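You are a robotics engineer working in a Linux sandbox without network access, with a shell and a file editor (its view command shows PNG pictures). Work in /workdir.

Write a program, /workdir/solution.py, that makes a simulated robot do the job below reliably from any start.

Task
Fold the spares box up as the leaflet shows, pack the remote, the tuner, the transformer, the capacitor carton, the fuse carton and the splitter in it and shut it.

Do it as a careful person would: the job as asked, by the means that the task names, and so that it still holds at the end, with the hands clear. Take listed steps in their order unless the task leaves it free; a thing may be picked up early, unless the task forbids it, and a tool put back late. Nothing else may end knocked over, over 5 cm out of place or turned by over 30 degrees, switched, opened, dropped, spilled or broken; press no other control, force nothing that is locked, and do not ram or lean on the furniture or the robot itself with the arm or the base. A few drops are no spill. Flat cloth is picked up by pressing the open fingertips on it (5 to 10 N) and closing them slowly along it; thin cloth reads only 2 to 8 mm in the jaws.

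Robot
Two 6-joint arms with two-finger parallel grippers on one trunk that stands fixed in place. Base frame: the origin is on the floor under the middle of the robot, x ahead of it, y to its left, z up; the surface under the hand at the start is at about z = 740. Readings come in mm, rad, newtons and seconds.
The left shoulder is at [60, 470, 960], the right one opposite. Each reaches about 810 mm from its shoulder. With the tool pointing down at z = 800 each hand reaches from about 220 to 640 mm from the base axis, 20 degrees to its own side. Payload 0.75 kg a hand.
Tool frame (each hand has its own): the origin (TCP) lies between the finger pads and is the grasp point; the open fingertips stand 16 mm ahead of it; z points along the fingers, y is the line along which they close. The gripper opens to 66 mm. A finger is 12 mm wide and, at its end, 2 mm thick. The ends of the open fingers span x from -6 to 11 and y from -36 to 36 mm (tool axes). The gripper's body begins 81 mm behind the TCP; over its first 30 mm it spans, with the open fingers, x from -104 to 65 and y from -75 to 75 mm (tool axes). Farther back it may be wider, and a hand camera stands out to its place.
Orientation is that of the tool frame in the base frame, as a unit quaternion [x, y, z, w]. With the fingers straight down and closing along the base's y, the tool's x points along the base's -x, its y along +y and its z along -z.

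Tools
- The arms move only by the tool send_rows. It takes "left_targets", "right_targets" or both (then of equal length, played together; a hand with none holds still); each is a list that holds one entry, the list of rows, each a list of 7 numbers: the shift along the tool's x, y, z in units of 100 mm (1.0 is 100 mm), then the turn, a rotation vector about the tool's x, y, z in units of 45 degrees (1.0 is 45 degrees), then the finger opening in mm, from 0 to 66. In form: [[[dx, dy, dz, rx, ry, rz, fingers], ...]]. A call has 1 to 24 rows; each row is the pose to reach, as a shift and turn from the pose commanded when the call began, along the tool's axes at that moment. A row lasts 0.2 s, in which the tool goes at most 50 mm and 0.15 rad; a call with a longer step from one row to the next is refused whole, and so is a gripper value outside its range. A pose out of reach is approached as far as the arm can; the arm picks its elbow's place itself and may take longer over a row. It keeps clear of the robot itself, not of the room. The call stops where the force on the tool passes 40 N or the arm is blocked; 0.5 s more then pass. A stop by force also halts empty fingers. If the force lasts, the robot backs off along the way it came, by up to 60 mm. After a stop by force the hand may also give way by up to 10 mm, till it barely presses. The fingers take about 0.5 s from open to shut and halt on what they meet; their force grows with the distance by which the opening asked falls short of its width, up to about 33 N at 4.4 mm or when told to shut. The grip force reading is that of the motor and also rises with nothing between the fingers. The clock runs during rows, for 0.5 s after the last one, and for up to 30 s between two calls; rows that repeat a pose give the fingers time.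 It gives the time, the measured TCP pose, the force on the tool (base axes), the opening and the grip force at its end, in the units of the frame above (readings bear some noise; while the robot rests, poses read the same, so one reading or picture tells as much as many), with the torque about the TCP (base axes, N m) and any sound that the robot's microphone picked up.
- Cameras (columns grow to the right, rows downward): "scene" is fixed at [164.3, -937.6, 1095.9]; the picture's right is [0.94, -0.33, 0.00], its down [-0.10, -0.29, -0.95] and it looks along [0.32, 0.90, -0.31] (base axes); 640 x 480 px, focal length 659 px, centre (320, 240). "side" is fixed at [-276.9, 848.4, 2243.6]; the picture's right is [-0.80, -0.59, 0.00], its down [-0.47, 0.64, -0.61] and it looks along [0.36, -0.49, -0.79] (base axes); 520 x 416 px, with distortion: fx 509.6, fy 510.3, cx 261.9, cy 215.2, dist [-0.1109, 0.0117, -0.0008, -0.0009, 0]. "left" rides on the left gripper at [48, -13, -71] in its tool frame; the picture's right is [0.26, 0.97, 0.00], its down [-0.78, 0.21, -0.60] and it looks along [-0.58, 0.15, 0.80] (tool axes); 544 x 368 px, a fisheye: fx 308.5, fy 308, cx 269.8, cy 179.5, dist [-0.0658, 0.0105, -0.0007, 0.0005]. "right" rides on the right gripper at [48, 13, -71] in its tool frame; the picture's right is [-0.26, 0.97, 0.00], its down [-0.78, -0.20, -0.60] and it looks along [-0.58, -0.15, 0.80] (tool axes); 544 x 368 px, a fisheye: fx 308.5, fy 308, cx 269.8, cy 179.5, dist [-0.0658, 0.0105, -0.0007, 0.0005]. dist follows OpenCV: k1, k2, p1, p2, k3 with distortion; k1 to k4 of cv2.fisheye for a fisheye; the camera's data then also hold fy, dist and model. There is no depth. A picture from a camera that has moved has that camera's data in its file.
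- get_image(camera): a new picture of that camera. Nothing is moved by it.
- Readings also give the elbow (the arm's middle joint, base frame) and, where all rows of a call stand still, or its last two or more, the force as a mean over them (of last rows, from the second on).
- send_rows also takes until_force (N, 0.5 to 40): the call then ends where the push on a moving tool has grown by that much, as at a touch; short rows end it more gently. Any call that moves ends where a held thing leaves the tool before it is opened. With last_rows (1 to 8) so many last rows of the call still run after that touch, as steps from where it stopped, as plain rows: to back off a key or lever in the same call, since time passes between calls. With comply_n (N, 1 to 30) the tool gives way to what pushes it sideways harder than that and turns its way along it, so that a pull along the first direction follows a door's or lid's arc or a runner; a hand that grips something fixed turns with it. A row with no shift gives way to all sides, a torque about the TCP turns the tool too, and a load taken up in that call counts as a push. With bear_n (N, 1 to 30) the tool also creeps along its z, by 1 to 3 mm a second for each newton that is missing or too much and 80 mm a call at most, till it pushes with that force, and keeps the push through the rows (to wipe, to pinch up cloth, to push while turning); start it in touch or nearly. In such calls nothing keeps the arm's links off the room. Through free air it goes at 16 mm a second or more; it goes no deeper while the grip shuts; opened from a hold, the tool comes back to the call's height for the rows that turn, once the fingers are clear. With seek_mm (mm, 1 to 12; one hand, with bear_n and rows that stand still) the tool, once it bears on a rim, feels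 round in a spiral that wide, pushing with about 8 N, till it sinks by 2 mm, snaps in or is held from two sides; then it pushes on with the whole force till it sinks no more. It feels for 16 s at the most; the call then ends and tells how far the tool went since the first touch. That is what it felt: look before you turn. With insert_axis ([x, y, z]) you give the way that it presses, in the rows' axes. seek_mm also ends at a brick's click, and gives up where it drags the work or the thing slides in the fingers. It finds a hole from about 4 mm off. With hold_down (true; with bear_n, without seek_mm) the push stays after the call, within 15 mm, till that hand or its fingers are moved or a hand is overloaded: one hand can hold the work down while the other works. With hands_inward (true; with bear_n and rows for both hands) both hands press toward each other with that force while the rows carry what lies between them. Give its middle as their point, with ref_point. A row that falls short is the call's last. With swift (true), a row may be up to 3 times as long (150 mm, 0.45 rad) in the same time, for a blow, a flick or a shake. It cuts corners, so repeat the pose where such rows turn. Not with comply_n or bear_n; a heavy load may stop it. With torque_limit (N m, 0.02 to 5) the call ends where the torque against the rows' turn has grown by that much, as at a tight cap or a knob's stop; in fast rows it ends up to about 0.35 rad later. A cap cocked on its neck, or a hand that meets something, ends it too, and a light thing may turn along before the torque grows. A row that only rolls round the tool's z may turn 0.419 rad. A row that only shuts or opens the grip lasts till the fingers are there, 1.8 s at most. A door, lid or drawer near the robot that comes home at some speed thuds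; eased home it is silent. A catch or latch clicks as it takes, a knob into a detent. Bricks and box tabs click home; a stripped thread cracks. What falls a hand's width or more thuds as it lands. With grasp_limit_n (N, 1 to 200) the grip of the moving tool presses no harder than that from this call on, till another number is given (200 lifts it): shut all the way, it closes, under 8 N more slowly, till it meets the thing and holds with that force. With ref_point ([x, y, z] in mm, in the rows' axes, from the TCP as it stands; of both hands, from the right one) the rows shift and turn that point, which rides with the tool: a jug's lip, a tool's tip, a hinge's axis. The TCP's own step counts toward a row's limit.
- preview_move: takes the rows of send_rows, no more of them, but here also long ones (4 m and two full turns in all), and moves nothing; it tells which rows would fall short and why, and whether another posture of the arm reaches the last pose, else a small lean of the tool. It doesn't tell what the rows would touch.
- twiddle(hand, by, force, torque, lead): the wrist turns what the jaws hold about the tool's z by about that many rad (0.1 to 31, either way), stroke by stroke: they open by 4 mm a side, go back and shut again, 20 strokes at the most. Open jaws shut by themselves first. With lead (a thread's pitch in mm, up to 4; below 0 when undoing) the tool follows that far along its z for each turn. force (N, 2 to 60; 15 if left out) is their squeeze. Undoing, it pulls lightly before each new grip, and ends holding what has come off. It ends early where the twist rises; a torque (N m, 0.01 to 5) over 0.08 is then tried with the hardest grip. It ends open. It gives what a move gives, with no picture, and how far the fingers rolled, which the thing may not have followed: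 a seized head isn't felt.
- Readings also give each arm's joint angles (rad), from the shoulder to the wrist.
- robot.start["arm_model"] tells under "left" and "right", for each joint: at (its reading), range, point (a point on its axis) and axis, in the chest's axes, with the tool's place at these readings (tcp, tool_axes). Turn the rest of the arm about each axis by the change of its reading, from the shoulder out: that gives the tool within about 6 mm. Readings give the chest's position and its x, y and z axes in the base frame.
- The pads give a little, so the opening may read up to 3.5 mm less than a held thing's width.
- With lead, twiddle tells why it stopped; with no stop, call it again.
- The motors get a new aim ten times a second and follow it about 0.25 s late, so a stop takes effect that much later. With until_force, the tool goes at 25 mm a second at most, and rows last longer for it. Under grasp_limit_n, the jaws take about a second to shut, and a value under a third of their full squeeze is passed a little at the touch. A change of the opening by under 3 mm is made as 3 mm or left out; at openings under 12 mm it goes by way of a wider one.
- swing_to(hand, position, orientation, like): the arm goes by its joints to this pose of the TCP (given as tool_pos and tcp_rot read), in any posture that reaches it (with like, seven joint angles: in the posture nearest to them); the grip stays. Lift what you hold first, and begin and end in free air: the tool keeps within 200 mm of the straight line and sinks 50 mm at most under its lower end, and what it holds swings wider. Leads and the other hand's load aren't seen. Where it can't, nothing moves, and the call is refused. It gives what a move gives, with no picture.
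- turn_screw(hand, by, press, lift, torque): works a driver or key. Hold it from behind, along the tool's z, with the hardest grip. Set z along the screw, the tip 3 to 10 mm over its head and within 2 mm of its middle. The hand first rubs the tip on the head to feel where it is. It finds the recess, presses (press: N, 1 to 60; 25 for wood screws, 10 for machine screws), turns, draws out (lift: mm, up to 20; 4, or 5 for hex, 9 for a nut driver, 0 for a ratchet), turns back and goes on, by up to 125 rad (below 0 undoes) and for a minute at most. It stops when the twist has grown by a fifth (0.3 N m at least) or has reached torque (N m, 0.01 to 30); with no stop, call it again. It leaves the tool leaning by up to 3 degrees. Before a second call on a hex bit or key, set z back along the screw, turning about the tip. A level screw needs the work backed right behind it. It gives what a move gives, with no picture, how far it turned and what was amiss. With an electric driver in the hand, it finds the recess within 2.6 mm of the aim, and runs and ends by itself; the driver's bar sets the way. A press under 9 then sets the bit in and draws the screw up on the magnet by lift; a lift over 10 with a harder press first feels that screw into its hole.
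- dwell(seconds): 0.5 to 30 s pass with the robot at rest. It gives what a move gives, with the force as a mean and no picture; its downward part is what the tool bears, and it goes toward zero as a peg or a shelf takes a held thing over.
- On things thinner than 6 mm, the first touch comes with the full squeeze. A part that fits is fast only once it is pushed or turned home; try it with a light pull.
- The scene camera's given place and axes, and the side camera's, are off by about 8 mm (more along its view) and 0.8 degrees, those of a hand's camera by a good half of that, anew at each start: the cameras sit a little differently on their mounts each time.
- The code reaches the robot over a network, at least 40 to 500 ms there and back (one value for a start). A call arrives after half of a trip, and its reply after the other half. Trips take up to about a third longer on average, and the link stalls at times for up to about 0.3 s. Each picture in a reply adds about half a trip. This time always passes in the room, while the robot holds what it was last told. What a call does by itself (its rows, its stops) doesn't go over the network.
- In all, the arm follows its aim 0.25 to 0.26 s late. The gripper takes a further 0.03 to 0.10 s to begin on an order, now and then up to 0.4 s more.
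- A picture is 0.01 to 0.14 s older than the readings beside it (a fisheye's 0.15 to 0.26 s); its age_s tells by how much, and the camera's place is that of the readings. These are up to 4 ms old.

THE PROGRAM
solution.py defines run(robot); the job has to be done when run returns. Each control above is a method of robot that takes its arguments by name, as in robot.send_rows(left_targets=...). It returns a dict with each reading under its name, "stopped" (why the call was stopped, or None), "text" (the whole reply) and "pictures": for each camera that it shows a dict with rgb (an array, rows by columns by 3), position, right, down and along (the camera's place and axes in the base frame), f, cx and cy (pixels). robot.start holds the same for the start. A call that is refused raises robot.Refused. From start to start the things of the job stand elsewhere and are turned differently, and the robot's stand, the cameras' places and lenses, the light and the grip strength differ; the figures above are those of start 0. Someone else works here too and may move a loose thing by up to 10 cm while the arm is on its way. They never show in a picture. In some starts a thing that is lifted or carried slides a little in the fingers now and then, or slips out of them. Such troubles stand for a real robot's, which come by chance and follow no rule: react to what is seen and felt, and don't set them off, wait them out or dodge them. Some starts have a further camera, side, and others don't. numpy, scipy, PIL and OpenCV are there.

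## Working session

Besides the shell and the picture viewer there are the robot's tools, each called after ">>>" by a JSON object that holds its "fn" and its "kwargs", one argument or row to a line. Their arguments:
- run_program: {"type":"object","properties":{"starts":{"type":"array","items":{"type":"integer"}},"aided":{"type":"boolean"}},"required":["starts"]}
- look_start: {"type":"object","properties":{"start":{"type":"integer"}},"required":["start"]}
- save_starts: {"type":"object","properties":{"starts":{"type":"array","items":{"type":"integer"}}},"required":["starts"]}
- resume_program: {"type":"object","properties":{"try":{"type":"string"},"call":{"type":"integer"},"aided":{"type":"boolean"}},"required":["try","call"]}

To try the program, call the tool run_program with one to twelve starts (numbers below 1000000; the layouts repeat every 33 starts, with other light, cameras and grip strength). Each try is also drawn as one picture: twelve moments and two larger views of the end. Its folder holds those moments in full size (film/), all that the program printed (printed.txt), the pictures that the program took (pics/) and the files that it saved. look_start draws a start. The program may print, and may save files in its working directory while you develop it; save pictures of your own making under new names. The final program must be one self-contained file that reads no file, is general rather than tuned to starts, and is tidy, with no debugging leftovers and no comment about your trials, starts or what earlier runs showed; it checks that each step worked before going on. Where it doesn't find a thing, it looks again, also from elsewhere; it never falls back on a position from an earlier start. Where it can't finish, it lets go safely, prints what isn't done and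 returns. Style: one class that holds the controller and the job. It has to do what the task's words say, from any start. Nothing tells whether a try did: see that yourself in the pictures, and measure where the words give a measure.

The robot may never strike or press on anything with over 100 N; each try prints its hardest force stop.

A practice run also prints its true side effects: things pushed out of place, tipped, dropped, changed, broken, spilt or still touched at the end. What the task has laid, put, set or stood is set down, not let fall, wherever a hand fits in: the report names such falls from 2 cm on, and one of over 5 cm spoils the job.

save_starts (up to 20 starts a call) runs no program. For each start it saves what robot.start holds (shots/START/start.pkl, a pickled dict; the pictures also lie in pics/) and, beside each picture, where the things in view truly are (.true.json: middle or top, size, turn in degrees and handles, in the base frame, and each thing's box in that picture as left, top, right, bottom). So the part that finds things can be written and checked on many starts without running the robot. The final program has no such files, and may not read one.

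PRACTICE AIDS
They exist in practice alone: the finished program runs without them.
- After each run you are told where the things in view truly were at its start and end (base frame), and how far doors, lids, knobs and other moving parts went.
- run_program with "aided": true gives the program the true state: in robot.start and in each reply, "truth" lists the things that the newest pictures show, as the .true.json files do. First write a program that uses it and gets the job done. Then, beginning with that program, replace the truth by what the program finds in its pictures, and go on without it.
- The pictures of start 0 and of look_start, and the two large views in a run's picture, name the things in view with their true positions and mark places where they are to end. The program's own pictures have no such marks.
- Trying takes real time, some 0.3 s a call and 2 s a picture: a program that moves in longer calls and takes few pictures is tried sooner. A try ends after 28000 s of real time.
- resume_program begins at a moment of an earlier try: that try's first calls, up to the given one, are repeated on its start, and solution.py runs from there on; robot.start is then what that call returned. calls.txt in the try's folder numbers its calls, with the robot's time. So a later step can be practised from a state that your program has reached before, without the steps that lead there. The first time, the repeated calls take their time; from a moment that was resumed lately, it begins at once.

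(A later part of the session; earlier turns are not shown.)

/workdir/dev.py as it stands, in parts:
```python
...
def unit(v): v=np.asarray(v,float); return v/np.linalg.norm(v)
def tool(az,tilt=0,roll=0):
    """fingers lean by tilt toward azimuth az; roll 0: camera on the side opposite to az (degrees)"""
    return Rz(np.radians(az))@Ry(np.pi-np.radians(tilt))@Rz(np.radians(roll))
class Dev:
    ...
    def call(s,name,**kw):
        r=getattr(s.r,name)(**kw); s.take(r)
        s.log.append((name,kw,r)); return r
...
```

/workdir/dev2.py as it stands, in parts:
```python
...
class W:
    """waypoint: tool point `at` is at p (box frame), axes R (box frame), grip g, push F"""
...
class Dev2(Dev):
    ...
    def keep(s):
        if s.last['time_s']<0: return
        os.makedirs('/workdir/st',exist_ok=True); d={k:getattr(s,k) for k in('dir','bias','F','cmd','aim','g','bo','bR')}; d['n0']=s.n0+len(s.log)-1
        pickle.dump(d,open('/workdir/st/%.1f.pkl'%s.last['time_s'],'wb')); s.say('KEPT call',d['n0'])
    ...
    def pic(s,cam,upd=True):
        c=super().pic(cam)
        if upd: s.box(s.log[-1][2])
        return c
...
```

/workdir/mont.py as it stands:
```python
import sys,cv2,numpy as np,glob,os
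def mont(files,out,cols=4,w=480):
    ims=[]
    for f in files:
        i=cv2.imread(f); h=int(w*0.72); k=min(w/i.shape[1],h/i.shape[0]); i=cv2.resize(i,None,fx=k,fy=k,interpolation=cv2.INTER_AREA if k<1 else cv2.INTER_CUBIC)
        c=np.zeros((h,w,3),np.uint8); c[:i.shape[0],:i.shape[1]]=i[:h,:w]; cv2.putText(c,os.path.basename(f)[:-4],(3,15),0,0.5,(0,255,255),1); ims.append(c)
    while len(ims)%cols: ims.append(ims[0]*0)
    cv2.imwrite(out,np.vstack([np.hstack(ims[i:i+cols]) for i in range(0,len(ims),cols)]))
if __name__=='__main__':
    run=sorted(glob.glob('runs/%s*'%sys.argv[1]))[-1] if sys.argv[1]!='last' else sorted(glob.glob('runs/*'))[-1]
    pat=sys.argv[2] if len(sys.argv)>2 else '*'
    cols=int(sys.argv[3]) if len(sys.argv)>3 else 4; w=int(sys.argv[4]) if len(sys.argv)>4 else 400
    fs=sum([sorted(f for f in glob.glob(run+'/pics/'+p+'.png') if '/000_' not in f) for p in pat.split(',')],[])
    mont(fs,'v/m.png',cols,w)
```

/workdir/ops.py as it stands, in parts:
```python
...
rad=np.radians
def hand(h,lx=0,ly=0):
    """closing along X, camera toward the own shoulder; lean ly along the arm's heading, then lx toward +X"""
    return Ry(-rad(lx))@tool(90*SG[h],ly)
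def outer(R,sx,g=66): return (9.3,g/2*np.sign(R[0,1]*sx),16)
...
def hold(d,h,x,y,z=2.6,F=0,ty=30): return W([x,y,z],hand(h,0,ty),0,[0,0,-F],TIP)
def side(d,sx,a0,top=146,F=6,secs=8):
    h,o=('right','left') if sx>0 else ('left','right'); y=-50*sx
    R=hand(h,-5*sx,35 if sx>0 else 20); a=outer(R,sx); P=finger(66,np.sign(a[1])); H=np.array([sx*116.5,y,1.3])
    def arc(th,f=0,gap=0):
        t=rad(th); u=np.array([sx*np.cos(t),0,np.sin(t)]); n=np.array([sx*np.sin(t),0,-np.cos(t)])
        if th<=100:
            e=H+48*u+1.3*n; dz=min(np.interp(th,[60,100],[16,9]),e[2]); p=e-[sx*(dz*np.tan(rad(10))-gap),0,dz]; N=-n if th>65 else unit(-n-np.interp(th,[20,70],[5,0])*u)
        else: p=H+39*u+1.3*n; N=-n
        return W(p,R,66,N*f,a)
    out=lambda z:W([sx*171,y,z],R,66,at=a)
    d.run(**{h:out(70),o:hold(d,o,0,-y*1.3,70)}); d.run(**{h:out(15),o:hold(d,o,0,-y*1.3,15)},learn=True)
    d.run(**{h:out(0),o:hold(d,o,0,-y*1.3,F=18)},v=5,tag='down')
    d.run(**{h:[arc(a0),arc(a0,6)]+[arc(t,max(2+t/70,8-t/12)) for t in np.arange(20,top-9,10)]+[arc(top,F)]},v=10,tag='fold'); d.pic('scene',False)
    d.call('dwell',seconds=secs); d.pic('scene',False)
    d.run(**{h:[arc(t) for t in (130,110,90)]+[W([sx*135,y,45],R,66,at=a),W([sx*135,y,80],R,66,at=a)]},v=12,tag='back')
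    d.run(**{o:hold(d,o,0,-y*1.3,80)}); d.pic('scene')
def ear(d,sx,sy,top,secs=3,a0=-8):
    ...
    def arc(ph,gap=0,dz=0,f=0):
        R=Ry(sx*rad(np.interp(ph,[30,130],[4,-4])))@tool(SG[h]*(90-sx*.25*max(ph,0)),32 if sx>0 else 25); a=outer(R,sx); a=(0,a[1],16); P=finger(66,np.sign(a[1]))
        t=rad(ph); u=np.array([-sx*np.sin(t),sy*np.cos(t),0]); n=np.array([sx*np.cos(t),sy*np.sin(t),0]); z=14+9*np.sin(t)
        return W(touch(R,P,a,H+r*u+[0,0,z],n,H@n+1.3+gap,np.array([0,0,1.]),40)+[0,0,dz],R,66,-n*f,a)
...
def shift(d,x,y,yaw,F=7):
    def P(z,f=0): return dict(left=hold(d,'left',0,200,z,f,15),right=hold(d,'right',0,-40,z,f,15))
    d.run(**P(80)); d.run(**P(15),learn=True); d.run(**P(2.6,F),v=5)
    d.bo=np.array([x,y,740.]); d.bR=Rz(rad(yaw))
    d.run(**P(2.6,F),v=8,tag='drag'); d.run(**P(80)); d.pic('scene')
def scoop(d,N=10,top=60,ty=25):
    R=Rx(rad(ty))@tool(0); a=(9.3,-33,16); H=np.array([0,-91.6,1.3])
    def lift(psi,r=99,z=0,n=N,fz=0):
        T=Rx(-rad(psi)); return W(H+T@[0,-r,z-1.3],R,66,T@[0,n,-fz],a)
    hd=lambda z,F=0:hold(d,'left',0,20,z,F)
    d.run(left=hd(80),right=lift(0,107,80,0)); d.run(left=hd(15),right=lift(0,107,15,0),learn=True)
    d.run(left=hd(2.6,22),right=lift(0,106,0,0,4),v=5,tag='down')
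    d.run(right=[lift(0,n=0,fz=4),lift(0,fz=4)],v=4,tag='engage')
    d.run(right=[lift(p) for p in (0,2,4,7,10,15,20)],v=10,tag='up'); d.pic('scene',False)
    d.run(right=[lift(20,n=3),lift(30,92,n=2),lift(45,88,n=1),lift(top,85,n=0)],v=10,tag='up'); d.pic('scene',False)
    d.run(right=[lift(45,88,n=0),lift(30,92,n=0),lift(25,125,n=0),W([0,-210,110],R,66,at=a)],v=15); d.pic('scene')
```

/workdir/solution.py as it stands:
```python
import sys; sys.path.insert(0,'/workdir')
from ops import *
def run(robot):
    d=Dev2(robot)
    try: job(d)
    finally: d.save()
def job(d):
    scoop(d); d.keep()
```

```bash
cd /workdir; W=170 ./lg; python3 mont.py last '*scene' 3 500
```

```text
state 230.5.pkl 230.4
111 l at [-0.3 20.7 80. ] err [-0.3 0.7 -0. ] F [-5.1 3.2 -0.1] g 0.0 
111 r at [1.2 -201.7 78.7] err [1.2 -3.1 -1.3] F [2.3 1.5 -0.9] g 65.9 
112 l at [0.5 19.7 17.6] err [0.5 -0.3 2.6] F [-0.1 -0.9 1.7] g 0.0 
112 r at [1.1 -202.6 13.9] err [1.1 -4. -1.1] F [0.1 0.3 0.7] g 65.9 
113 down l at [-2.7 22.4 0.5] err [-2.7 2.4 -2.1] F [-6.9 8.5 26.4] g 0.0 
113 down r at [-0.8 -198.6 -0. ] err [-0.8 -1. -0. ] F [-5.3 -8.1 12.7] g 65.9 
114 engage r at [-0.6 -186.9 0.4] err [-0.6 3.7 0.4] F [-2.4 -8.9 6.6] g 65.9 
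115 up r at [-7.6 -171.8 35.7] err [-7.6 13.3 1.8] F [-0.2 0.7 -2. ] g 65.9 
6 pic scene box=[403, -49, 741.0],-8,0 lbe=94 rbe=90 rfe=87 lfe=88
117 up r at [-0.4 -135.4 73.8] err [-0.4 -0.2 -0.5] F [-2.6 -2.6 1.8] g 65.9 
8 pic scene box=[403, -49, 741.0],-8,0 lbe=94 rfe=87 rbe=90 ls=77
119 r at [0.3 -209.7 110.5] err [0.3 0.3 0.5] F [0.2 -0.2 -2. ] g 65.9 
10 pic scene box=[403, -49, 741.0],-8,0 lbe=94 rbe=90 ls=77 rs=76
KEPT call 120
```

```bash
cd /workdir; rm st/249*; python3 - <<'E'
s=open('ops.py').read()
s=s[:s.index('def scoop')]
s+='''def pitch(d,sy,top=36,secs=3):
    """wall sy is held down, the tray is lifted by its near side"""
    h,o=('left','right') if sy<0 else ('right','left'); H=np.array([0,sy*91.6,1.3]); R=hand(h,8,28)
    def P(psi,g=0,dz=0):
        T=Rx(-sy*rad(psi)); return W(H+T@(np.array([-121,-sy*15,24])-H)+[0,0,dz],T@R,g)
    hd=lambda z,F=0:hold(d,o,20,sy*112,z,F,35)
    d.run(**{h:W(None,None,40),o:W(None,None,0)})
    d.run(**{h:P(0,40,65),o:hd(85)}); d.run(**{h:P(0,40),o:hd(15)},learn=True,v=15)
    d.run(**{h:P(0),o:hd(2.6,18)},v=5,hold=2,tag='grip')
    up=[P(p) for p in np.linspace(0,top,5)[1:]]
    d.run(**{h:up},v=15,tag='pitch'); d.pic('scene',False); d.call('dwell',seconds=secs)
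    d.run(**{h:up[::-1][1:]+[P(0)]},v=15); d.run(**{h:P(0,30)},hold=2); d.run(**{h:P(0,30,65),o:hd(85)}); d.pic('scene')
def roll(d,r=30,a0=15):
    h='right'; H=np.array([0,-91.6,1.3]); hd=lambda z,F=0:hold(d,'left',0,50,z,F,35)
    def arc(th,rho,g,ty,r,gap=0,f=0,fg=None):
        """front wall at th, rolled by rho; the inner finger touches the inner wall's outside r from its hinge"""
        R=Rx(rad(ty))@tool(0); dr=lambda a:np.array([0,-np.cos(rad(a)),np.sin(rad(a))]); u=dr(th+rho); n=dr(th+rho-90)
        c=H+48.1*dr(th)+6.6*dr(th+rho/2)+r*u+(1.3+gap)*n
        return W(c,R,g if fg is None else fg,-n*f,(4.4,g/2+(2.07 if th+rho<180 else 0),16))
    d.run(left=hd(85),right=W([0,-215,90],Rx(rad(35))@tool(0),0)); d.run(left=hd(15),right=W([0,-205,10],None,0),learn=True)
    d.run(left=hd(2.6,18),v=5)
    d.run(right=[W([0,-178,6],None,0)]+[arc(t,0,0,35,26,2,1) for t in (25,40,55,70)]+[arc(80,10,0,25,26,0,2)],v=12,tag='raise'); d.pic('scene',False)
    d.run(right=[arc(85,15+i*5,10*i,25-5*i,27,0,2) for i in range(1,6)],v=12,tag='over'); d.pic('scene',False)
    d.run(right=[arc(88,p,50,0,r,0,3) for p in (60,75,90)],v=8,tag='over'); d.pic('scene',False)
    d.run(right=[arc(90,p,g,0,r,0,4) for p,g in ((105,45),(120,40),(135,34),(150,27))],v=5,tag='roll'); d.pic('scene',False)
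    d.run(right=[arc(90,165,18,0,r,0,3),arc(90,180,9.2,0,r,0,0),arc(90,180,9.2,0,r,0,0,0)],v=4,hold=4,tag='pinch'); d.pic('scene',False)
    d.run(right=W(None,None,30),hold=2); d.run(right=W([0,-88,100],None,30),left=hd(85)); d.pic('scene')
'''
open('ops.py','w').write(s)
E
sed -i 's/scoop(d); d.keep()/pitch(d,-1); d.keep(); roll(d); d.keep()/' solution.py; python3 dry.py 0 230.5; grep SING /tmp/log.txt | head -3
```

```text
dry ok, s: 59.6rm: cannot remove 'st/249*': No such file or directory
```

>>> {"fn": "resume_program", "kwargs": {
  "try": "runs/022_start0",
  "call": 110,
  "aided": true
}}

```text
start 0: the program ran to its end; ended at 285 s after 27 calls; force stops 0; side effects: none; picture: runs/026_start0/film.png
truly, at the start (base frame, mm): spares box middle [394.0, -49.0, 741.0], turned -6.0 degrees; remote middle [394.0, 402.0, 749.0], turned -175.0 degrees; spares box inside top [394.0, -47.0, 743.0], turned -6.0 degrees; tuner middle [415.0, -426.0, 748.0], turned -163.0 degrees; transformer middle [597.0, 379.0, 756.0], turned -124.0 degrees; capacitor carton middle [445.0, -330.0, 755.0], turned 98.0 degrees; fuse carton middle [555.0, -458.0, 751.0], turned -68.0 degrees; splitter middle [327.0, -318.0, 750.0], turned 14.0 degrees; spares box inner wall middle [376.0, -218.0, 741.0], turned to 0.0 degrees (shut 90.0, open 0.0); spares box wall top middle [379.0, -191.0, 741.0], turned to -0.0 degrees (shut 90.0, open 0.0); spares box back wall middle [406.0, 66.0, 741.0], turned to -0.0 degrees (shut 90.0, open 0.0); spares box left back ear middle [266.0, 80.0, 741.0], turned to 0.0 degrees (shut 90.0, open 0.0); spares box front wall middle [382.0, -164.0, 741.0], turned to -0.0 degrees (shut 90.0, open 0.0); reflector screen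 middle [470.0, -563.0, 785.0], turned -90.0 degrees; spares box left side middle [254.0, -34.0, 741.0], turned to 0.0 degrees (shut 90.0, open 0.0); spares box right front ear middle [522.0, -180.0, 741.0], turned to -0.0 degrees (shut 90.0, open 0.0)
truly, at the end (base frame, mm): spares box middle [403.0, -39.0, 741.0], turned -8.0 degrees; remote middle [394.0, 402.0, 749.0], turned -175.0 degrees; spares box inside top [403.0, -37.0, 743.0], turned -8.0 degrees; tuner middle [415.0, -426.0, 748.0], turned -163.0 degrees; transformer middle [597.0, 379.0, 756.0], turned -124.0 degrees; capacitor carton middle [445.0, -330.0, 755.0], turned 98.0 degrees; fuse carton middle [555.0, -458.0, 751.0], turned -68.0 degrees; splitter middle [327.0, -318.0, 750.0], turned 14.0 degrees; spares box inner wall middle [387.0, -148.0, 807.0], turned to 8.8 degrees (shut 90.0, open 0.0); spares box wall top middle [385.0, -158.0, 783.0], turned to 52.5 degrees (shut 90.0, open 0.0); spares box front wall middle [387.0, -145.0, 760.0], turned to 51.7 degrees (shut 90.0, open 0.0); spares box back wall middle [419.0, 75.0, 741.0], turned to 0.0 degrees (shut 90.0, open 0.0); spares box right back ear middle [508.0, 35.0, 769.0], turned to 89.7 degrees (shut 90.0, open 0.0); spares box right front ear middle [480.0, -141.0, 770.0], turned to 87.6 degrees (shut 90.0, open 0.0); spares box left back ear middle [323.0, 60.0, 769.0], turned to 93.6 degrees (shut 90.0, open 0.0); spares box left front ear middle [300.0, -114.0, 769.0], turned to 87.9 degrees (shut 90.0, open 0.0)
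truly, parts that move: spares box inner wall turns from 90 (shut) to 0 (open) degrees: 0 at the start, 0 to 19.1 on the way, 8.8 at the end; spares box wall top turns from 90 (shut) to 0 (open) degrees: -0 at the start, -0 to 97.9 on the way, 52.5 at the end; spares box back wall turns from 90 (shut) to 0 (open) degrees: -0 at the start, -0.2 to 0.2 on the way, 0 at the end; spares box left back ear turns from 90 (shut) to 0 (open) degrees: 0 at the start, 0 to 93.8 on the way, 93.6 at the end; spares box front wall turns from 90 (shut) to 0 (open) degrees: -0 at the start, -0.1 to 92.3 on the way, 51.7 at the end; spares box left side turns from 90 (shut) to 0 (open) degrees: 0 at the start, 0 to 83.5 on the way, 81.9 at the end; spares box right front ear turns from 90 (shut) to 0 (open) degrees: -0 at the start, -0 to 106 on the way, 87.6 at the end; spares box right back ear turns from 90 (shut) to 0 (open) degrees: 90 at the start, 89.7 to 90 on the way, 89.7 at the end
```

```bash
cd /workdir; W=200 ./lg; python3 mont.py last '*scene' 3 500
```

```text
state 230.5.pkl 230.4
111 l at [42.7 88.7 81.4] err [0.2 0.7 0. ] F [-0.9 0.2 -1.4] g 40.0 
111 r at [-20.6 -68.7 84.8] err [-0. -0. 0.] F [1.1 1.1 -1.4] g 0.0 
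112 l at [-121.1 13.6 89.2] err [-0.1 -1.4 0.2] F [2.2 -3.2 -1.7] g 40.0 
112 r at [18.7 -117.2 79.9] err [-1.3 -5.2 -5.1] F [-1. -0.5 1.3] g 0.0 
113 l at [-123. 13.6 22.8] err [-2. -1.4 -1.2] F [0. -0.9 1.4] g 40.0 
113 r at [23.2 -116.4 14. ] err [3.2 -4.4 -1. ] F [-0.9 -1. 1.3] g 0.0 
114 grip l at [-121.8 14.9 22.4] err [-0.8 -0.1 -1.6] F [0.4 -1.5 1.6] g 1.9 
114 grip r at [20.7 -116.4 2.9] err [0.7 -4.4 0.3] F [-4.6 -7. 22.9] g 0.0 
115 pitch l at [-120.7 -16.3 83.8] err [0.3 2.4 1.5] F [-6.1 10.8 2.1] g 1.9 
6 pic scene box=[400, -65, 795.0],-8,36 ls=84 fW=36 Wt=1 lbe=94 rfe=87 lfe=87 rs=76
118 l at [-121.3 15.2 23.3] err [-0.3 0.2 -0.7] F [2.4 -4.3 -3.2] g 1.9 
119 l at [-121. 15.4 23.9] err [0. 0.4 -0.1] F [2.1 -1.9 -1.8] g 29.7 
120 l at [-120.2 16.1 90.1] err [0.8 1.1 1.1] F [0.2 0. -1.4] g 29.7 
120 r at [20.5 -113.8 84.2] err [0.5 -1.8 -0.8] F [0.6 -0.3 -1.5] g 0.0 
11 pic scene box=[400, -50, 742.0],-9,0 ls=82 fW=7 Wt=1 lbe=94 rfe=87 lfe=87 rs=76
KEPT call 121
122 l at [0.7 51.7 86.5] err [0.7 1.7 1.5] F [-2.7 2.3 1.2] g 0.0 
122 r at [-3. -214.1 88.8] err [-3. 0.9 -1.2] F [1.9 0.7 -2. ] g 0.0 
123 l at [2.3 51.1 18.2] err [2.3 1.1 3.2] F [-2.6 1.5 1.6] g 0.0 
123 r at [-0.8 -205.3 9.4] err [-0.8 -0.3 -0.6] F [-2.1 -0.8 1.6] g 0.0 
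124 l at [-2.6 54.2 1.5] err [-2.6 4.2 -1.1] F [-8.5 6.8 23.8] g 0.0 
125 raise r at [2.5 -102.1 84.7] err [2.5 -0.2 3.4] F [-2. -5.3 4.3] g 0.0 
16 pic scene box=[402, -50, 741.0],-8,0 iW=11 Wt=24 fW=64 lbe=94 rbe=90 rfe=87 lfe=87
127 over r at [2.3 -74.2 86. ] err [2.3 5.4 7.6] F [2.2 -2.1 5. ] g 50.2 
18 pic scene box=[402, -50, 741.0],-8,0 iW=7 Wt=18 fW=88 lbe=94 rbe=90 rfe=90 lfe=89
129 over r at [2. -52.2 64.7] err [2. 6.6 8.1] F [-0.5 -0.7 6.9] g 50.5 
20 pic scene box=[402, -50, 741.0],-8,0 iW=15 Wt=54 fW=92 lbe=94 rbe=90 rfe=106 lfe=104
131 roll r at [1.9 -59.8 48.5] err [1.9 9.3 22.7] F [-3.3 0.7 32.6] g 29.2 
22 pic scene box=[402, -50, 741.0],-8,0 Wt=77 iW=17 fW=91 lbe=94 rbe=90 rfe=104 lfe=100
133 pinch r at [2.5 -76. 48.3] err [2.5 7.7 28.9] F [-8.3 -8.6 28.7] g 14.3 
24 pic scene box=[403, -50, 741.0],-8,0 Wt=84 iW=17 fW=91 lbe=94 rbe=90 rfe=102 lfe=100
135 r at [2.7 -78.5 39.1] err [2.7 9.8 19.7] F [-0.5 0.3 9.2] g 30.0 
136 l at [1.3 52.3 83.6] err [1.3 2.3 -1.4] F [-0.7 1.4 -2.2] g 0.0 
136 r at [0.3 -88.9 100.6] err [0.3 -0.9 0.6] F [-0.1 0.5 -1.9] g 29.7 
27 pic scene box=[403, -39, 741.0],-8,0 iW=9 Wt=52 fW=52 rbe=90 rfe=88 lbe=94 lfe=88
KEPT call 137
```

View /workdir/v/m.png

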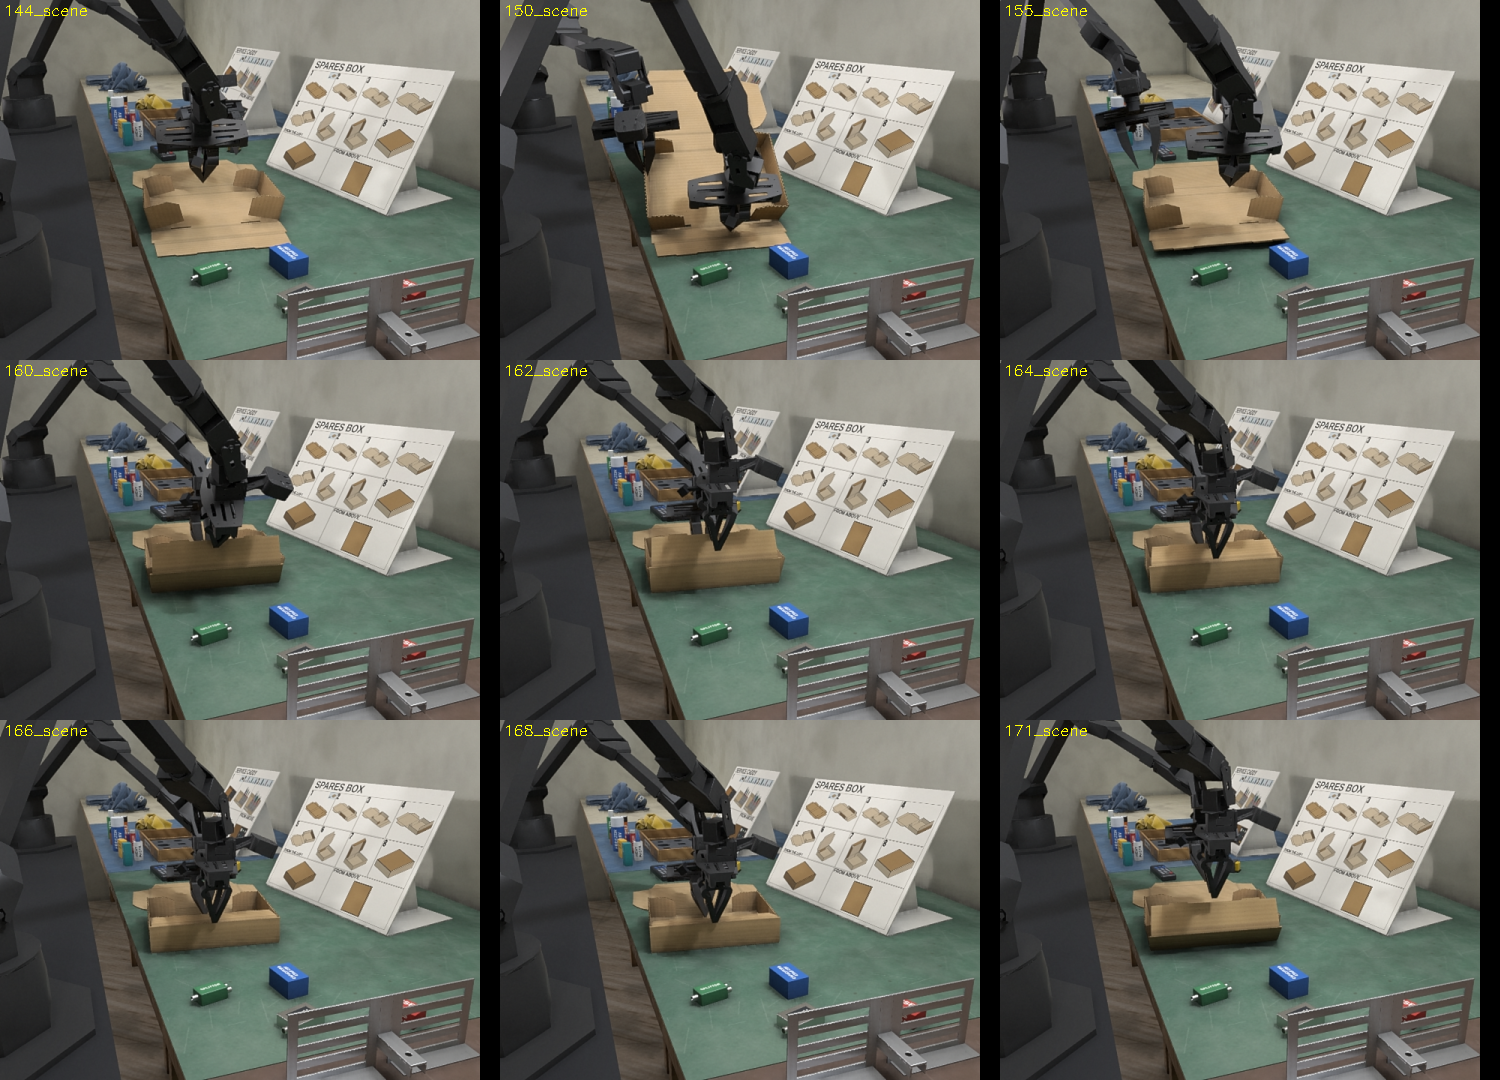

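```bash
cd /workdir; rm st/25* st/28*; python3 - <<'E'
s=open('ops.py').read()
s=s.replace("d.run(**{h:up[::-1][1:]+[P(0)]},v=15); d.run(**{h:P(0,30)},hold=2); d.run(**{h:P(0,30,65),o:hd(85)})","d.run(**{o:hd(85)}); d.run(**{h:up[::-1][1:]+[P(0)]},v=15); d.run(**{h:P(0,30)},hold=2); d.run(**{h:P(0,30,65)})")
a=s.index("    d.run(right=[arc(85,15+i*5"); b=s.index("    d.run(right=W(None,None,30),hold=2)")
s=s[:a]+"""    d.run(right=[arc(78,15+i*6,11*i,25,27,0,3) for i in range(1,6)],v=12,tag='over'); d.pic('scene',False)
    d.run(right=[arc(t,p,54,25,r,0,6) for t,p in ((75,60),(75,80),(80,95))],v=8,tag='over'); d.pic('scene',False)
    d.run(right=[arc(t,p,g,ty,r,0,8) for t,p,g,ty in ((86,105,48,22),(88,120,44,15))],v=5,tag='roll'); d.pic('scene',False)
    d.run(right=[arc(90,p,g,ty,r,0,5) for p,g,ty in ((135,36,8),(150,28,2))],v=5,tag='roll'); d.pic('scene',False)
    d.run(right=[arc(90,165,18,0,r,0,3),arc(90,180,9.2,0,r,0,0),arc(90,180,9.2,0,r,0,0,0)],v=4,hold=4,tag='pinch'); d.pic('scene',False)
"""+s[b:]
open('ops.py','w').write(s)
E
python3 dry.py 0 230.5; grep SING /tmp/log.txt | head -3
```

```text
dry ok, s: 63.6
```

>>> {"fn": "resume_program", "kwargs": {
  "try": "runs/022_start0",
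  "call": 110,
  "aided": true
}}

```text
start 0: the program ran to its end; ended at 283 s after 30 calls; force stops 0; side effects: spares box roll is still touched; spares box inner is still touched; picture: runs/027_start0/film.png
truly, at the start (base frame, mm): spares box middle [394.0, -49.0, 741.0], turned -6.0 degrees; remote middle [394.0, 402.0, 749.0], turned -175.0 degrees; spares box inside top [394.0, -47.0, 743.0], turned -6.0 degrees; tuner middle [415.0, -426.0, 748.0], turned -163.0 degrees; transformer middle [597.0, 379.0, 756.0], turned -124.0 degrees; capacitor carton middle [445.0, -330.0, 755.0], turned 98.0 degrees; fuse carton middle [555.0, -458.0, 751.0], turned -68.0 degrees; splitter middle [327.0, -318.0, 750.0], turned 14.0 degrees; spares box inner wall middle [376.0, -218.0, 741.0], turned to 0.0 degrees (shut 90.0, open 0.0); spares box wall top middle [379.0, -191.0, 741.0], turned to -0.0 degrees (shut 90.0, open 0.0); spares box back wall middle [406.0, 66.0, 741.0], turned to -0.0 degrees (shut 90.0, open 0.0); spares box left back ear middle [266.0, 80.0, 741.0], turned to 0.0 degrees (shut 90.0, open 0.0); spares box front wall middle [382.0, -164.0, 741.0], turned to -0.0 degrees (shut 90.0, open 0.0); reflector screen middle [470.0, -563.0, 785.0], turned -90.0 degrees; spares box left side middle [254.0, -34.0, 741.0], turned to 0.0 degrees (shut 90.0, open 0.0); spares box right front ear middle [522.0, -180.0, 741.0], turned to -0.0 degrees (shut 90.0, open 0.0)
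truly, at the end (base frame, mm): spares box middle [398.0, -53.0, 766.0], turned -8.0 degrees; remote middle [394.0, 402.0, 749.0], turned -175.0 degrees; spares box inside top [398.0, -52.0, 767.0], turned -8.0 degrees; tuner middle [415.0, -426.0, 748.0], turned -163.0 degrees; transformer middle [597.0, 379.0, 756.0], turned -124.0 degrees; capacitor carton middle [445.0, -330.0, 755.0], turned 98.0 degrees; fuse carton middle [555.0, -458.0, 751.0], turned -68.0 degrees; splitter middle [327.0, -318.0, 750.0], turned 14.0 degrees; spares box wall top middle [386.0, -129.0, 830.0], turned to 5.8 degrees (shut 90.0, open 0.0); spares box inner wall middle [387.0, -119.0, 854.0], turned to 1.4 degrees (shut 90.0, open 0.0); spares box front wall middle [385.0, -137.0, 803.0], turned to 96.3 degrees (shut 90.0, open 0.0); spares box right front ear middle [487.0, -143.0, 814.0], turned to 103.5 degrees (shut 90.0, open 0.0); spares box back wall middle [415.0, 60.0, 750.0], turned to 3.7 degrees (shut 90.0, open 0.0); spares box left front ear middle [286.0, -113.0, 811.0], turned to 103.7 degrees (shut 90.0, open 0.0); spares box right back ear middle [513.0, 23.0, 787.0], turned to 89.8 degrees (shut 90.0, open 0.0); spares box left back ear middle [309.0, 51.0, 785.0], turned to 93.7 degrees (shut 90.0, open 0.0)
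truly, parts that move: spares box inner wall turns from 90 (shut) to 0 (open) degrees: 0 at the start, 0 to 5.9 on the way, 1.4 at the end; spares box wall top turns from 90 (shut) to 0 (open) degrees: -0 at the start, -2 to 10.9 on the way, 5.8 at the end; spares box back wall turns from 90 (shut) to 0 (open) degrees: -0 at the start, -0 to 3.7 on the way, 3.7 at the end; spares box left back ear turns from 90 (shut) to 0 (open) degrees: 0 at the start, 0 to 93.8 on the way, 93.7 at the end; spares box front wall turns from 90 (shut) to 0 (open) degrees: -0 at the start, -0.1 to 121.7 on the way, 96.3 at the end; spares box left side turns from 90 (shut) to 0 (open) degrees: 0 at the start, 0 to 83.4 on the way, 81.7 at the end; spares box right front ear turns from 90 (shut) to 0 (open) degrees: -0 at the start, -0 to 161.4 on the way, 103.5 at the end; spares box right back ear turns from 90 (shut) to 0 (open) degrees: 90 at the start, 89.8 to 90 on the way, 89.8 at the end
```

```bash
cd /workdir; W=200 ./lg | tail -n +11; python3 mont.py last '*scene' 4 400
```

```text
6 pic scene box=[400, -64, 795.0],-8,36 ls=83 fW=36 Wt=1 lbe=94 rfe=87 lfe=87 rs=76
118 r at [21.3 -113.5 84.9] err [1.3 -1.5 -0.1] F [0.4 0.2 -1.5] g 0.0 
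119 l at [-119.6 16. 24.7] err [1.4 1. 0.7] F [2.1 -2.9 -0.5] g 1.9 
120 l at [-119.6 15.9 25.5] err [1.4 0.9 1.5] F [1.5 -4.6 -1.8] g 29.7 
121 l at [-118.3 17.5 89. ] err [2.7 2.5 0. ] F [0.1 0.5 -2.9] g 29.7 
12 pic scene box=[405, -49, 742.0],-8,0 ls=82 Wt=1 iW=1 fW=16 lbe=94 rfe=87 lfe=87 rs=76
KEPT call 122
123 l at [0.9 52. 86. ] err [0.9 2. 1. ] F [-3.3 2.5 0.6] g 0.0 
123 r at [-3.3 -214.8 88.2] err [-3.3 0.2 -1.8] F [1.8 1.8 -0.1] g 0.0 
124 l at [2.7 51.7 16.8] err [2.7 1.7 1.8] F [-3.1 2.7 1. ] g 0.0 
124 r at [-1. -205.1 8.7] err [-1. -0.1 -1.3] F [-1.8 -1. 1.8] g 0.0 
125 l at [-2.3 53.8 1. ] err [-2.3 3.8 -1.6] F [-6.9 6.8 22.5] g 0.0 
126 raise r at [-0.6 -101.6 81. ] err [-0.6 0.2 -0.3] F [-2.8 -4.4 1.4] g 0.0 
17 pic scene box=[405, -49, 741.0],-8,0 iW=6 Wt=7 fW=75 lbe=94 rbe=90 rfe=87 lfe=87
128 over r at [-1.8 -84.5 78. ] err [-1.8 2.3 -0.2] F [-0.3 -1. 2.8] g 54.8 
19 pic scene box=[405, -49, 741.0],-8,0 iW=4 Wt=5 fW=90 lbe=94 rbe=90 rfe=90 lfe=90
130 over r at [2.4 -74.9 54.8] err [2.4 -8.7 -3. ] F [-3. -9.4 8.9] g 54.3 
21 pic scene box=[405, -49, 741.0],-8,0 Wt=5 fW=103 iW=2 lbe=94 rbe=90 rfe=150 lfe=146
132 roll r at [3.4 -69.6 51.3] err [3.4 -9. 11.4] F [-12.6 -17.6 30.4] g 42.4 
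23 pic scene box=[405, -49, 741.0],-8,0 Wt=11 fW=111 iW=2 lbe=94 rbe=90 rfe=156 lfe=156
134 roll r at [3.9 -62.7 47.1] err [3.9 6.4 21.3] F [-5.9 -6.8 25.3] g 27.8 
25 pic scene box=[406, -49, 741.0],-8,0 Wt=6 iW=2 fW=122 lbe=94 rbe=90 rfe=161 lfe=161
136 pinch r at [4.4 -62.6 49. ] err [4.4 21.1 29.6] F [0.1 6.4 16.8] g 0.0 
27 pic scene box=[406, -49, 741.0],-8,0 iW=1 Wt=-2 fW=116 lbe=94 rbe=90 rfe=144 lfe=144
138 r at [6. -77.2 45.8] err [6. 11.1 26.4] F [-0.5 -6.5 1.9] g 28.9 right hand out of reach, approached as far as the arm can: row 1 (row 1: the arm can't take that pose from this posture; s
139 l at [0.9 52.5 83.7] err [0.9 2.5 -1.3] F [0.7 -0.8 -2.3] g 0.0 
139 r at [-4.1 -96.1 89.1] err [-4.1 -8.1 -10.9] F [1.6 3.1 -2.1] g 30.0 
30 pic scene box=[398, -53, 766.0],-8,9 Wt=6 iW=1 fW=96 rfe=104 bW=4 lfe=104 rbe=90 lbe=94
KEPT call 140
```

```bash
cd /workdir; ls st; rm st/28*; python3 - <<'E'
s=open('ops.py').read()
s=s.replace("6.6*dr(th+rho/2)","6.6*dr(th+min(rho*.8,90))")
a=s.index("    d.run(right=[W([0,-178,6]"); b=s.index("    d.run(right=[arc(90,165,18")
s=s[:a]+"""    d.run(right=[W([0,-178,6],None,0)]+[arc(t,5,0,35,33,2,1) for t in (25,40,55,70)],v=12,tag='raise')
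    d.run(right=[arc(70+i*4,5+i,11*i,35-2*i,34,0,1+i*.6) for i in range(1,6)],v=12,tag='over'); d.pic('scene',False)
    d.run(right=[arc(92,p,54,25,34,0,8) for p in (15,30,45)],v=5,tag='over'); d.pic('scene',False)
    d.run(right=[arc(91,p,54,25,33,0,7) for p in (60,75,90)],v=6,tag='over'); d.pic('scene',False)
    d.run(right=[arc(90,p,g,ty,32,0,9) for p,g,ty in ((105,50,22),(120,46,15))],v=5,tag='roll'); d.pic('scene',False)
    d.run(right=[arc(90,p,g,ty,r,0,7) for p,g,ty in ((135,38,8),(150,29,2))],v=5,tag='roll'); d.pic('scene',False)
"""+s[b:]
open('ops.py','w').write(s)
E
sed -i 's/pitch(d,-1); d.keep(); //' solution.py; python3 dry.py 0 $(ls st | sed 's/.pkl//' | sort -n | tail -1); grep SING /tmp/log.txt | head -3
```

```text
10.6.pkl
123.2.pkl
133.7.pkl
182.2.pkl
230.5.pkl
248.8.pkl
252.8.pkl
282.4.pkl
30.6.pkl
49.4.pkl
74.4.pkl
99.1.pkl
dry ok, s: 40.800000000000004
```

>>> {"fn": "resume_program", "kwargs": {
  "try": "runs/027_start0",
  "call": 122,
  "aided": true
}}

```text
start 0: the program ran to its end; ended at 285 s after 19 calls; force stops 0; side effects: spares box inner is still touched; picture: runs/028_start0/film.png
truly, at the start (base frame, mm): spares box middle [394.0, -49.0, 741.0], turned -6.0 degrees; remote middle [394.0, 402.0, 749.0], turned -175.0 degrees; spares box inside top [394.0, -47.0, 743.0], turned -6.0 degrees; tuner middle [415.0, -426.0, 748.0], turned -163.0 degrees; transformer middle [597.0, 379.0, 756.0], turned -124.0 degrees; capacitor carton middle [445.0, -330.0, 755.0], turned 98.0 degrees; fuse carton middle [555.0, -458.0, 751.0], turned -68.0 degrees; splitter middle [327.0, -318.0, 750.0], turned 14.0 degrees; spares box inner wall middle [376.0, -218.0, 741.0], turned to 0.0 degrees (shut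 90.0, open 0.0); spares box wall top middle [379.0, -191.0, 741.0], turned to -0.0 degrees (shut 90.0, open 0.0); spares box back wall middle [406.0, 66.0, 741.0], turned to -0.0 degrees (shut 90.0, open 0.0); spares box left back ear middle [266.0, 80.0, 741.0], turned to 0.0 degrees (shut 90.0, open 0.0); spares box front wall middle [382.0, -164.0, 741.0], turned to -0.0 degrees (shut 90.0, open 0.0); reflector screen middle [470.0, -563.0, 785.0], turned -90.0 degrees; spares box left side middle [254.0, -34.0, 741.0], turned to 0.0 degrees (shut 90.0, open 0.0); spares box right front ear middle [522.0, -180.0, 741.0], turned to -0.0 degrees (shut 90.0, open 0.0)
truly, at the end (base frame, mm): spares box middle [404.0, -39.0, 741.0], turned -8.0 degrees; remote middle [394.0, 402.0, 749.0], turned -175.0 degrees; spares box inside top [404.0, -37.0, 743.0], turned -8.0 degrees; tuner middle [415.0, -426.0, 748.0], turned -163.0 degrees; transformer middle [597.0, 379.0, 756.0], turned -124.0 degrees; capacitor carton middle [445.0, -330.0, 755.0], turned 98.0 degrees; fuse carton middle [555.0, -458.0, 751.0], turned -68.0 degrees; splitter middle [327.0, -318.0, 750.0], turned 14.0 degrees; spares box inner wall middle [389.0, -140.0, 813.0], turned to 11.0 degrees (shut 90.0, open 0.0); spares box wall top middle [388.0, -150.0, 788.0], turned to 38.5 degrees (shut 90.0, open 0.0); spares box front wall middle [389.0, -140.0, 763.0], turned to 64.0 degrees (shut 90.0, open 0.0); spares box right front ear middle [481.0, -141.0, 770.0], turned to 87.6 degrees (shut 90.0, open 0.0); spares box left front ear middle [301.0, -114.0, 769.0], turned to 87.8 degrees (shut 90.0, open 0.0); spares box back wall middle [421.0, 75.0, 741.0], turned to 0.0 degrees (shut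 90.0, open 0.0); spares box right back ear middle [510.0, 35.0, 769.0], turned to 89.8 degrees (shut 90.0, open 0.0); spares box left back ear middle [325.0, 60.0, 769.0], turned to 93.7 degrees (shut 90.0, open 0.0)
truly, parts that move: spares box inner wall turns from 90 (shut) to 0 (open) degrees: 0 at the start, 0 to 25.6 on the way, 11 at the end; spares box wall top turns from 90 (shut) to 0 (open) degrees: -0 at the start, -0 to 67.2 on the way, 38.5 at the end; spares box back wall turns from 90 (shut) to 0 (open) degrees: -0 at the start, -0 to 1.8 on the way, 0 at the end; spares box left back ear turns from 90 (shut) to 0 (open) degrees: 0 at the start, 0 to 93.8 on the way, 93.7 at the end; spares box front wall turns from 90 (shut) to 0 (open) degrees: -0 at the start, -0.1 to 96.7 on the way, 64 at the end; spares box left side turns from 90 (shut) to 0 (open) degrees: 0 at the start, 0 to 83.4 on the way, 81.7 at the end; spares box right front ear turns from 90 (shut) to 0 (open) degrees: -0 at the start, -0 to 127.7 on the way, 87.6 at the end; spares box right back ear turns from 90 (shut) to 0 (open) degrees: 90 at the start, 89.8 to 90 on the way, 89.8 at the end
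```

```bash
cd /workdir; W=200 ./lg | tail -n +6; python3 mont.py last '*scene' 4 400
```

```text
125 l at [-1.7 53.8 1.3] err [-1.7 3.8 -1.3] F [-5.5 6.4 22. ] g 0.0 
126 raise r at [-1.2 -121.8 83.5] err [-1.2 -0.2 -0.4] F [-0.1 -2.3 -2.8] g 0.0 
127 over r at [-1.1 -80.8 93. ] err [-1.1 5.3 3.4] F [-0.7 -3.7 2.6] g 54.8 
6 pic scene box=[405, -49, 741.0],-8,0 iW=6 Wt=6 fW=89 lbe=94 rbe=90 rfe=89 lfe=89
129 over r at [-0.9 -55.2 82.8] err [-0.9 6.6 4.1] F [-0.1 -4.1 7.6] g 55.1 
8 pic scene box=[405, -49, 741.0],-8,0 iW=13 Wt=22 fW=97 lbe=94 rbe=90 rfe=124 lfe=126
131 over r at [-0.8 -46.7 61.2] err [-0.8 4.7 9.1] F [-4.7 -6.1 17.3] g 55.4 
10 pic scene box=[405, -49, 741.0],-8,0 Wt=53 iW=16 fW=96 lbe=94 rbe=90 rfe=121 lfe=120
133 roll r at [-0.4 -46.9 57.6] err [-0.4 9.7 23.1] F [-9. -6.7 30.1] g 46.7 
12 pic scene box=[405, -49, 741.0],-8,0 Wt=55 iW=21 fW=95 lbe=94 rbe=90 rfe=123 lfe=123
135 roll r at [1.3 -51.2 55.4] err [1.3 17.6 31.4] F [-6.6 -0.6 29.1] g 29.4 
14 pic scene box=[405, -49, 741.0],-8,0 iW=26 Wt=55 fW=95 lbe=94 rbe=90 rfe=125 lfe=124
137 pinch r at [2.5 -63.3 53.5] err [2.5 20.4 34.1] F [-2.8 1.2 24.2] g 0.0 
16 pic scene box=[405, -49, 741.0],-8,0 iW=16 Wt=67 fW=93 lbe=94 rbe=90 rfe=128 lfe=128
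139 r at [4.1 -70.4 54.1] err [4.1 17.9 34.7] F [0.5 -1.9 3.3] g 29.7 right hand out of reach, approached as far as the arm can: row 1 (row 1: the arm can't take that pose from this posture; s
140 l at [0.9 52.7 83. ] err [0.9 2.7 -2. ] F [-0.5 0.3 -1.6] g 0.0 
140 r at [-0.4 -103.1 81. ] err [-0.4 -15.1 -19. ] F [3.8 2.7 -2.2] g 30.0 
19 pic scene box=[404, -39, 741.0],-8,0 iW=11 Wt=38 fW=64 rfe=88 lfe=88 rbe=90 lbe=94
KEPT call 141
```

```bash
cd /workdir
cd st; rm 1[23]*.pkl 182* 2*.pkl 74* 99*; ls; cd ..; python3 - <<'E'
s=open('ops.py').read()
s=s.replace("else: p=H+39*u+1.3*n; N=-n","else: p=H+37*u+1.3*n; N=unit(-n-[0,0,np.interp(th,[125,145],[0,1])])")
s=s.replace("np.arange(20,top-9,10)]+[arc(top,F)]","np.arange(20,131,10)]+[arc(140,8),arc(top,F)]")
s=s.replace("32 if sx>0 else 25","20 if sx>0 else 25")
s+='''def nudge(d):
    RL,RR=hand('left',0,15),hand('right',0,15)
    def P(x,z,f=0): return dict(left=W([-x,30,z],RL,66,[f,0,0],outer(RL,-1)),right=W([x,-30,z],RR,66,[-f,0,0],outer(RR,1)))
    d.run(**P(140,90)); d.run(**P(140,30),learn=True); d.run(**P(116,30,3),v=6,hold=3,tag='nudge'); d.pic('scene',False)
    d.run(**P(135,30)); d.run(**P(135,90)); d.pic('scene')
'''
open('ops.py','w').write(s)
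E
python3 - <<'E'
s=open('solution.py').read()
s=s[:s.index('def job')]+'''def job(d):
    shift(d,400,-50,4)
    side(d,1,8,152,22); side(d,-1,8,152,22); d.keep()
    for sy in (-1,1):
        for sx in (-1,1): ear(d,sx,sy,148 if sy<0 else 153)
    d.keep(); nudge(d); pitch(d,-1); d.keep(); roll(d); d.keep()
'''
open('solution.py','w').write(s)
E
python3 dry.py 0 49.4; grep SING /tmp/log.txt | head -5; W=200 ./lg 020 | grep -E "pic|KEPT"
```

```text
10.6.pkl
30.6.pkl
49.4.pkl
6 pic scene box=[393, -53, 815.0],-2,39 ls=39 rs=24 lbe=1 bW=12 fW=1
10 pic scene box=[417, -51, 741.0],-3,0 ls=9 rs=13 lbe=1 fW=1
KEPT call 26
15 pic scene box=[415, -53, 741.0],-4,0 rs=136 rfe=-3 rbe=-3 lbe=1
17 pic scene box=[415, -53, 741.0],-4,0 rs=136 rfe=-4 rbe=-4 lbe=1
20 pic scene box=[410, -47, 741.0],-4,0 rs=81 rfe=-1 rbe=-1 lbe=1 ls=9
KEPT call 36
25 pic scene box=[420, -47, 741.0],-6,0 ls=13 lbe=1 rfe=-1
27 pic scene box=[420, -47, 741.0],-6,0 ls=13 lbe=1 rfe=-1
30 pic scene box=[416, -51, 741.0],-7,0 ls=13 lbe=1 rfe=-1 rs=81
KEPT call 46Traceback (most recent call last):
  File "/workdir/dry.py", line 25, in <module>
    f=Fake(int(sys.argv[1]),float(sys.argv[2]) if len(sys.argv)>2 else None); os.chdir('/tmp'); import solution; solution.run(f); print('dry ok, s:',f.t)
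                                                                                                                 ~~~~~~~~~~~~^^^
  File "/workdir/solution.py", line 5, in run
    try: job(d)
         ~~~^^^
  File "/workdir/solution.py", line 12, in job
    d.keep(); nudge(d); pitch(d,-1); d.keep(); roll(d); d.keep()
                        ~~~~~^^^^^^
  File "/workdir/ops.py", line 81, in pitch
    d.run(**{h:up},v=15,tag='pitch'); d.pic('scene',False); d.call('dwell',seconds=secs)
    ~~~~~^^^^^^^^^^^^^^^^^^^^^^^^^^^
  File "/workdir/dev2.py", line 74, in run
    q=s.inv(h,p,R); s.dir[h]=np.clip(s.dir[h]+(q-q0)/.001,-1,1); q0=q; c,hw=band(h,q)
  File "/workdir/dev2.py", line 49, in inv
    if q is None: raise ValueError('reach %s %s'%(h,p))
                  ^^^^^^^^^^^^^^^^^^^^^^^^^^^^^^^^^^^^^
ValueError: reach left [278.8 -83.7 837.4]
```

```bash
cd /workdir; sed -i 's/R=hand(h,8,28)/R=hand(h,4,38)/; s/np.array(\[-121,-sy\*15,24\])/np.array([-119,-sy*5,24])/' ops.py; python3 dry.py 0 49.4; grep SING /tmp/log.txt | head -5
```

```text
dry ok, s: 261.8
```

>>> {"fn": "resume_program", "kwargs": {
  "try": "runs/020_start0",
  "call": 26,
  "aided": true
}}

```text
start 0: the program ran to its end; ended at 270 s after 112 calls; force stops 0; side effects: none; picture: runs/029_start0/film.png
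truly, at the start (base frame, mm): spares box middle [394.0, -49.0, 741.0], turned -6.0 degrees; remote middle [394.0, 402.0, 749.0], turned -175.0 degrees; spares box inside top [394.0, -47.0, 743.0], turned -6.0 degrees; tuner middle [415.0, -426.0, 748.0], turned -163.0 degrees; transformer middle [597.0, 379.0, 756.0], turned -124.0 degrees; capacitor carton middle [445.0, -330.0, 755.0], turned 98.0 degrees; fuse carton middle [555.0, -458.0, 751.0], turned -68.0 degrees; splitter middle [327.0, -318.0, 750.0], turned 14.0 degrees; spares box inner wall middle [376.0, -218.0, 741.0], turned to 0.0 degrees (shut 90.0, open 0.0); spares box wall top middle [379.0, -191.0, 741.0], turned to -0.0 degrees (shut 90.0, open 0.0); spares box back wall middle [406.0, 66.0, 741.0], turned to -0.0 degrees (shut 90.0, open 0.0); spares box left back ear middle [266.0, 80.0, 741.0], turned to 0.0 degrees (shut 90.0, open 0.0); spares box front wall middle [382.0, -164.0, 741.0], turned to -0.0 degrees (shut 90.0, open 0.0); reflector screen middle [470.0, -563.0, 785.0], turned -90.0 degrees; spares box left side middle [254.0, -34.0, 741.0], turned to 0.0 degrees (shut 90.0, open 0.0); spares box right front ear middle [522.0, -180.0, 741.0], turned to -0.0 degrees (shut 90.0, open 0.0)
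truly, at the end (base frame, mm): spares box middle [388.0, -46.0, 741.0], turned -11.0 degrees; remote middle [394.0, 402.0, 749.0], turned -175.0 degrees; spares box inside top [388.0, -44.0, 743.0], turned -11.0 degrees; tuner middle [415.0, -426.0, 748.0], turned -163.0 degrees; transformer middle [597.0, 379.0, 756.0], turned -124.0 degrees; capacitor carton middle [445.0, -330.0, 755.0], turned 98.0 degrees; fuse carton middle [555.0, -458.0, 751.0], turned -68.0 degrees; splitter middle [327.0, -318.0, 750.0], turned 14.0 degrees; spares box front wall middle [366.0, -160.0, 742.0], turned to 0.1 degrees (shut 90.0, open 0.0); spares box back wall middle [410.0, 68.0, 742.0], turned to 0.0 degrees (shut 90.0, open 0.0); spares box wall top middle [361.0, -187.0, 742.0], turned to 0.5 degrees (shut 90.0, open 0.0); spares box inner wall middle [356.0, -213.0, 742.0], turned to -0.0 degrees (shut 90.0, open 0.0); spares box right side middle [501.0, -68.0, 766.0], turned to 93.6 degrees (shut 90.0, open 0.0); spares box right front ear middle [498.0, -180.0, 767.0], turned to -40.2 degrees (shut 90.0, open 0.0); spares box right back ear middle [539.0, 35.0, 767.0], turned to -42.7 degrees (shut 90.0, open 0.0); spares box left side middle [254.0, -20.0, 755.0], turned to 33.3 degrees (shut 90.0, open 0.0)
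truly, parts that move: spares box inner wall turns from 90 (shut) to 0 (open) degrees: 0 at the start, 0 to 0 on the way, -0 at the end; spares box wall top turns from 90 (shut) to 0 (open) degrees: -0 at the start, -0 to 0.5 on the way, 0.5 at the end; spares box back wall turns from 90 (shut) to 0 (open) degrees: -0 at the start, -0 to 11.9 on the way, 0 at the end; spares box left back ear turns from 90 (shut) to 0 (open) degrees: 0 at the start, -2.4 to 1.4 on the way, -1.4 at the end; spares box front wall turns from 90 (shut) to 0 (open) degrees: -0 at the start, -0.1 to 1.4 on the way, 0.1 at the end; spares box left side turns from 90 (shut) to 0 (open) degrees: 0 at the start, 0 to 80.5 on the way, 33.3 at the end; spares box right front ear turns from 90 (shut) to 0 (open) degrees: -0 at the start, -72 to 0.2 on the way, -40.2 at the end; spares box right side turns from 90 (shut) to 0 (open) degrees: 9.3 at the start, 9.3 to 160 on the way, 93.6 at the end
```

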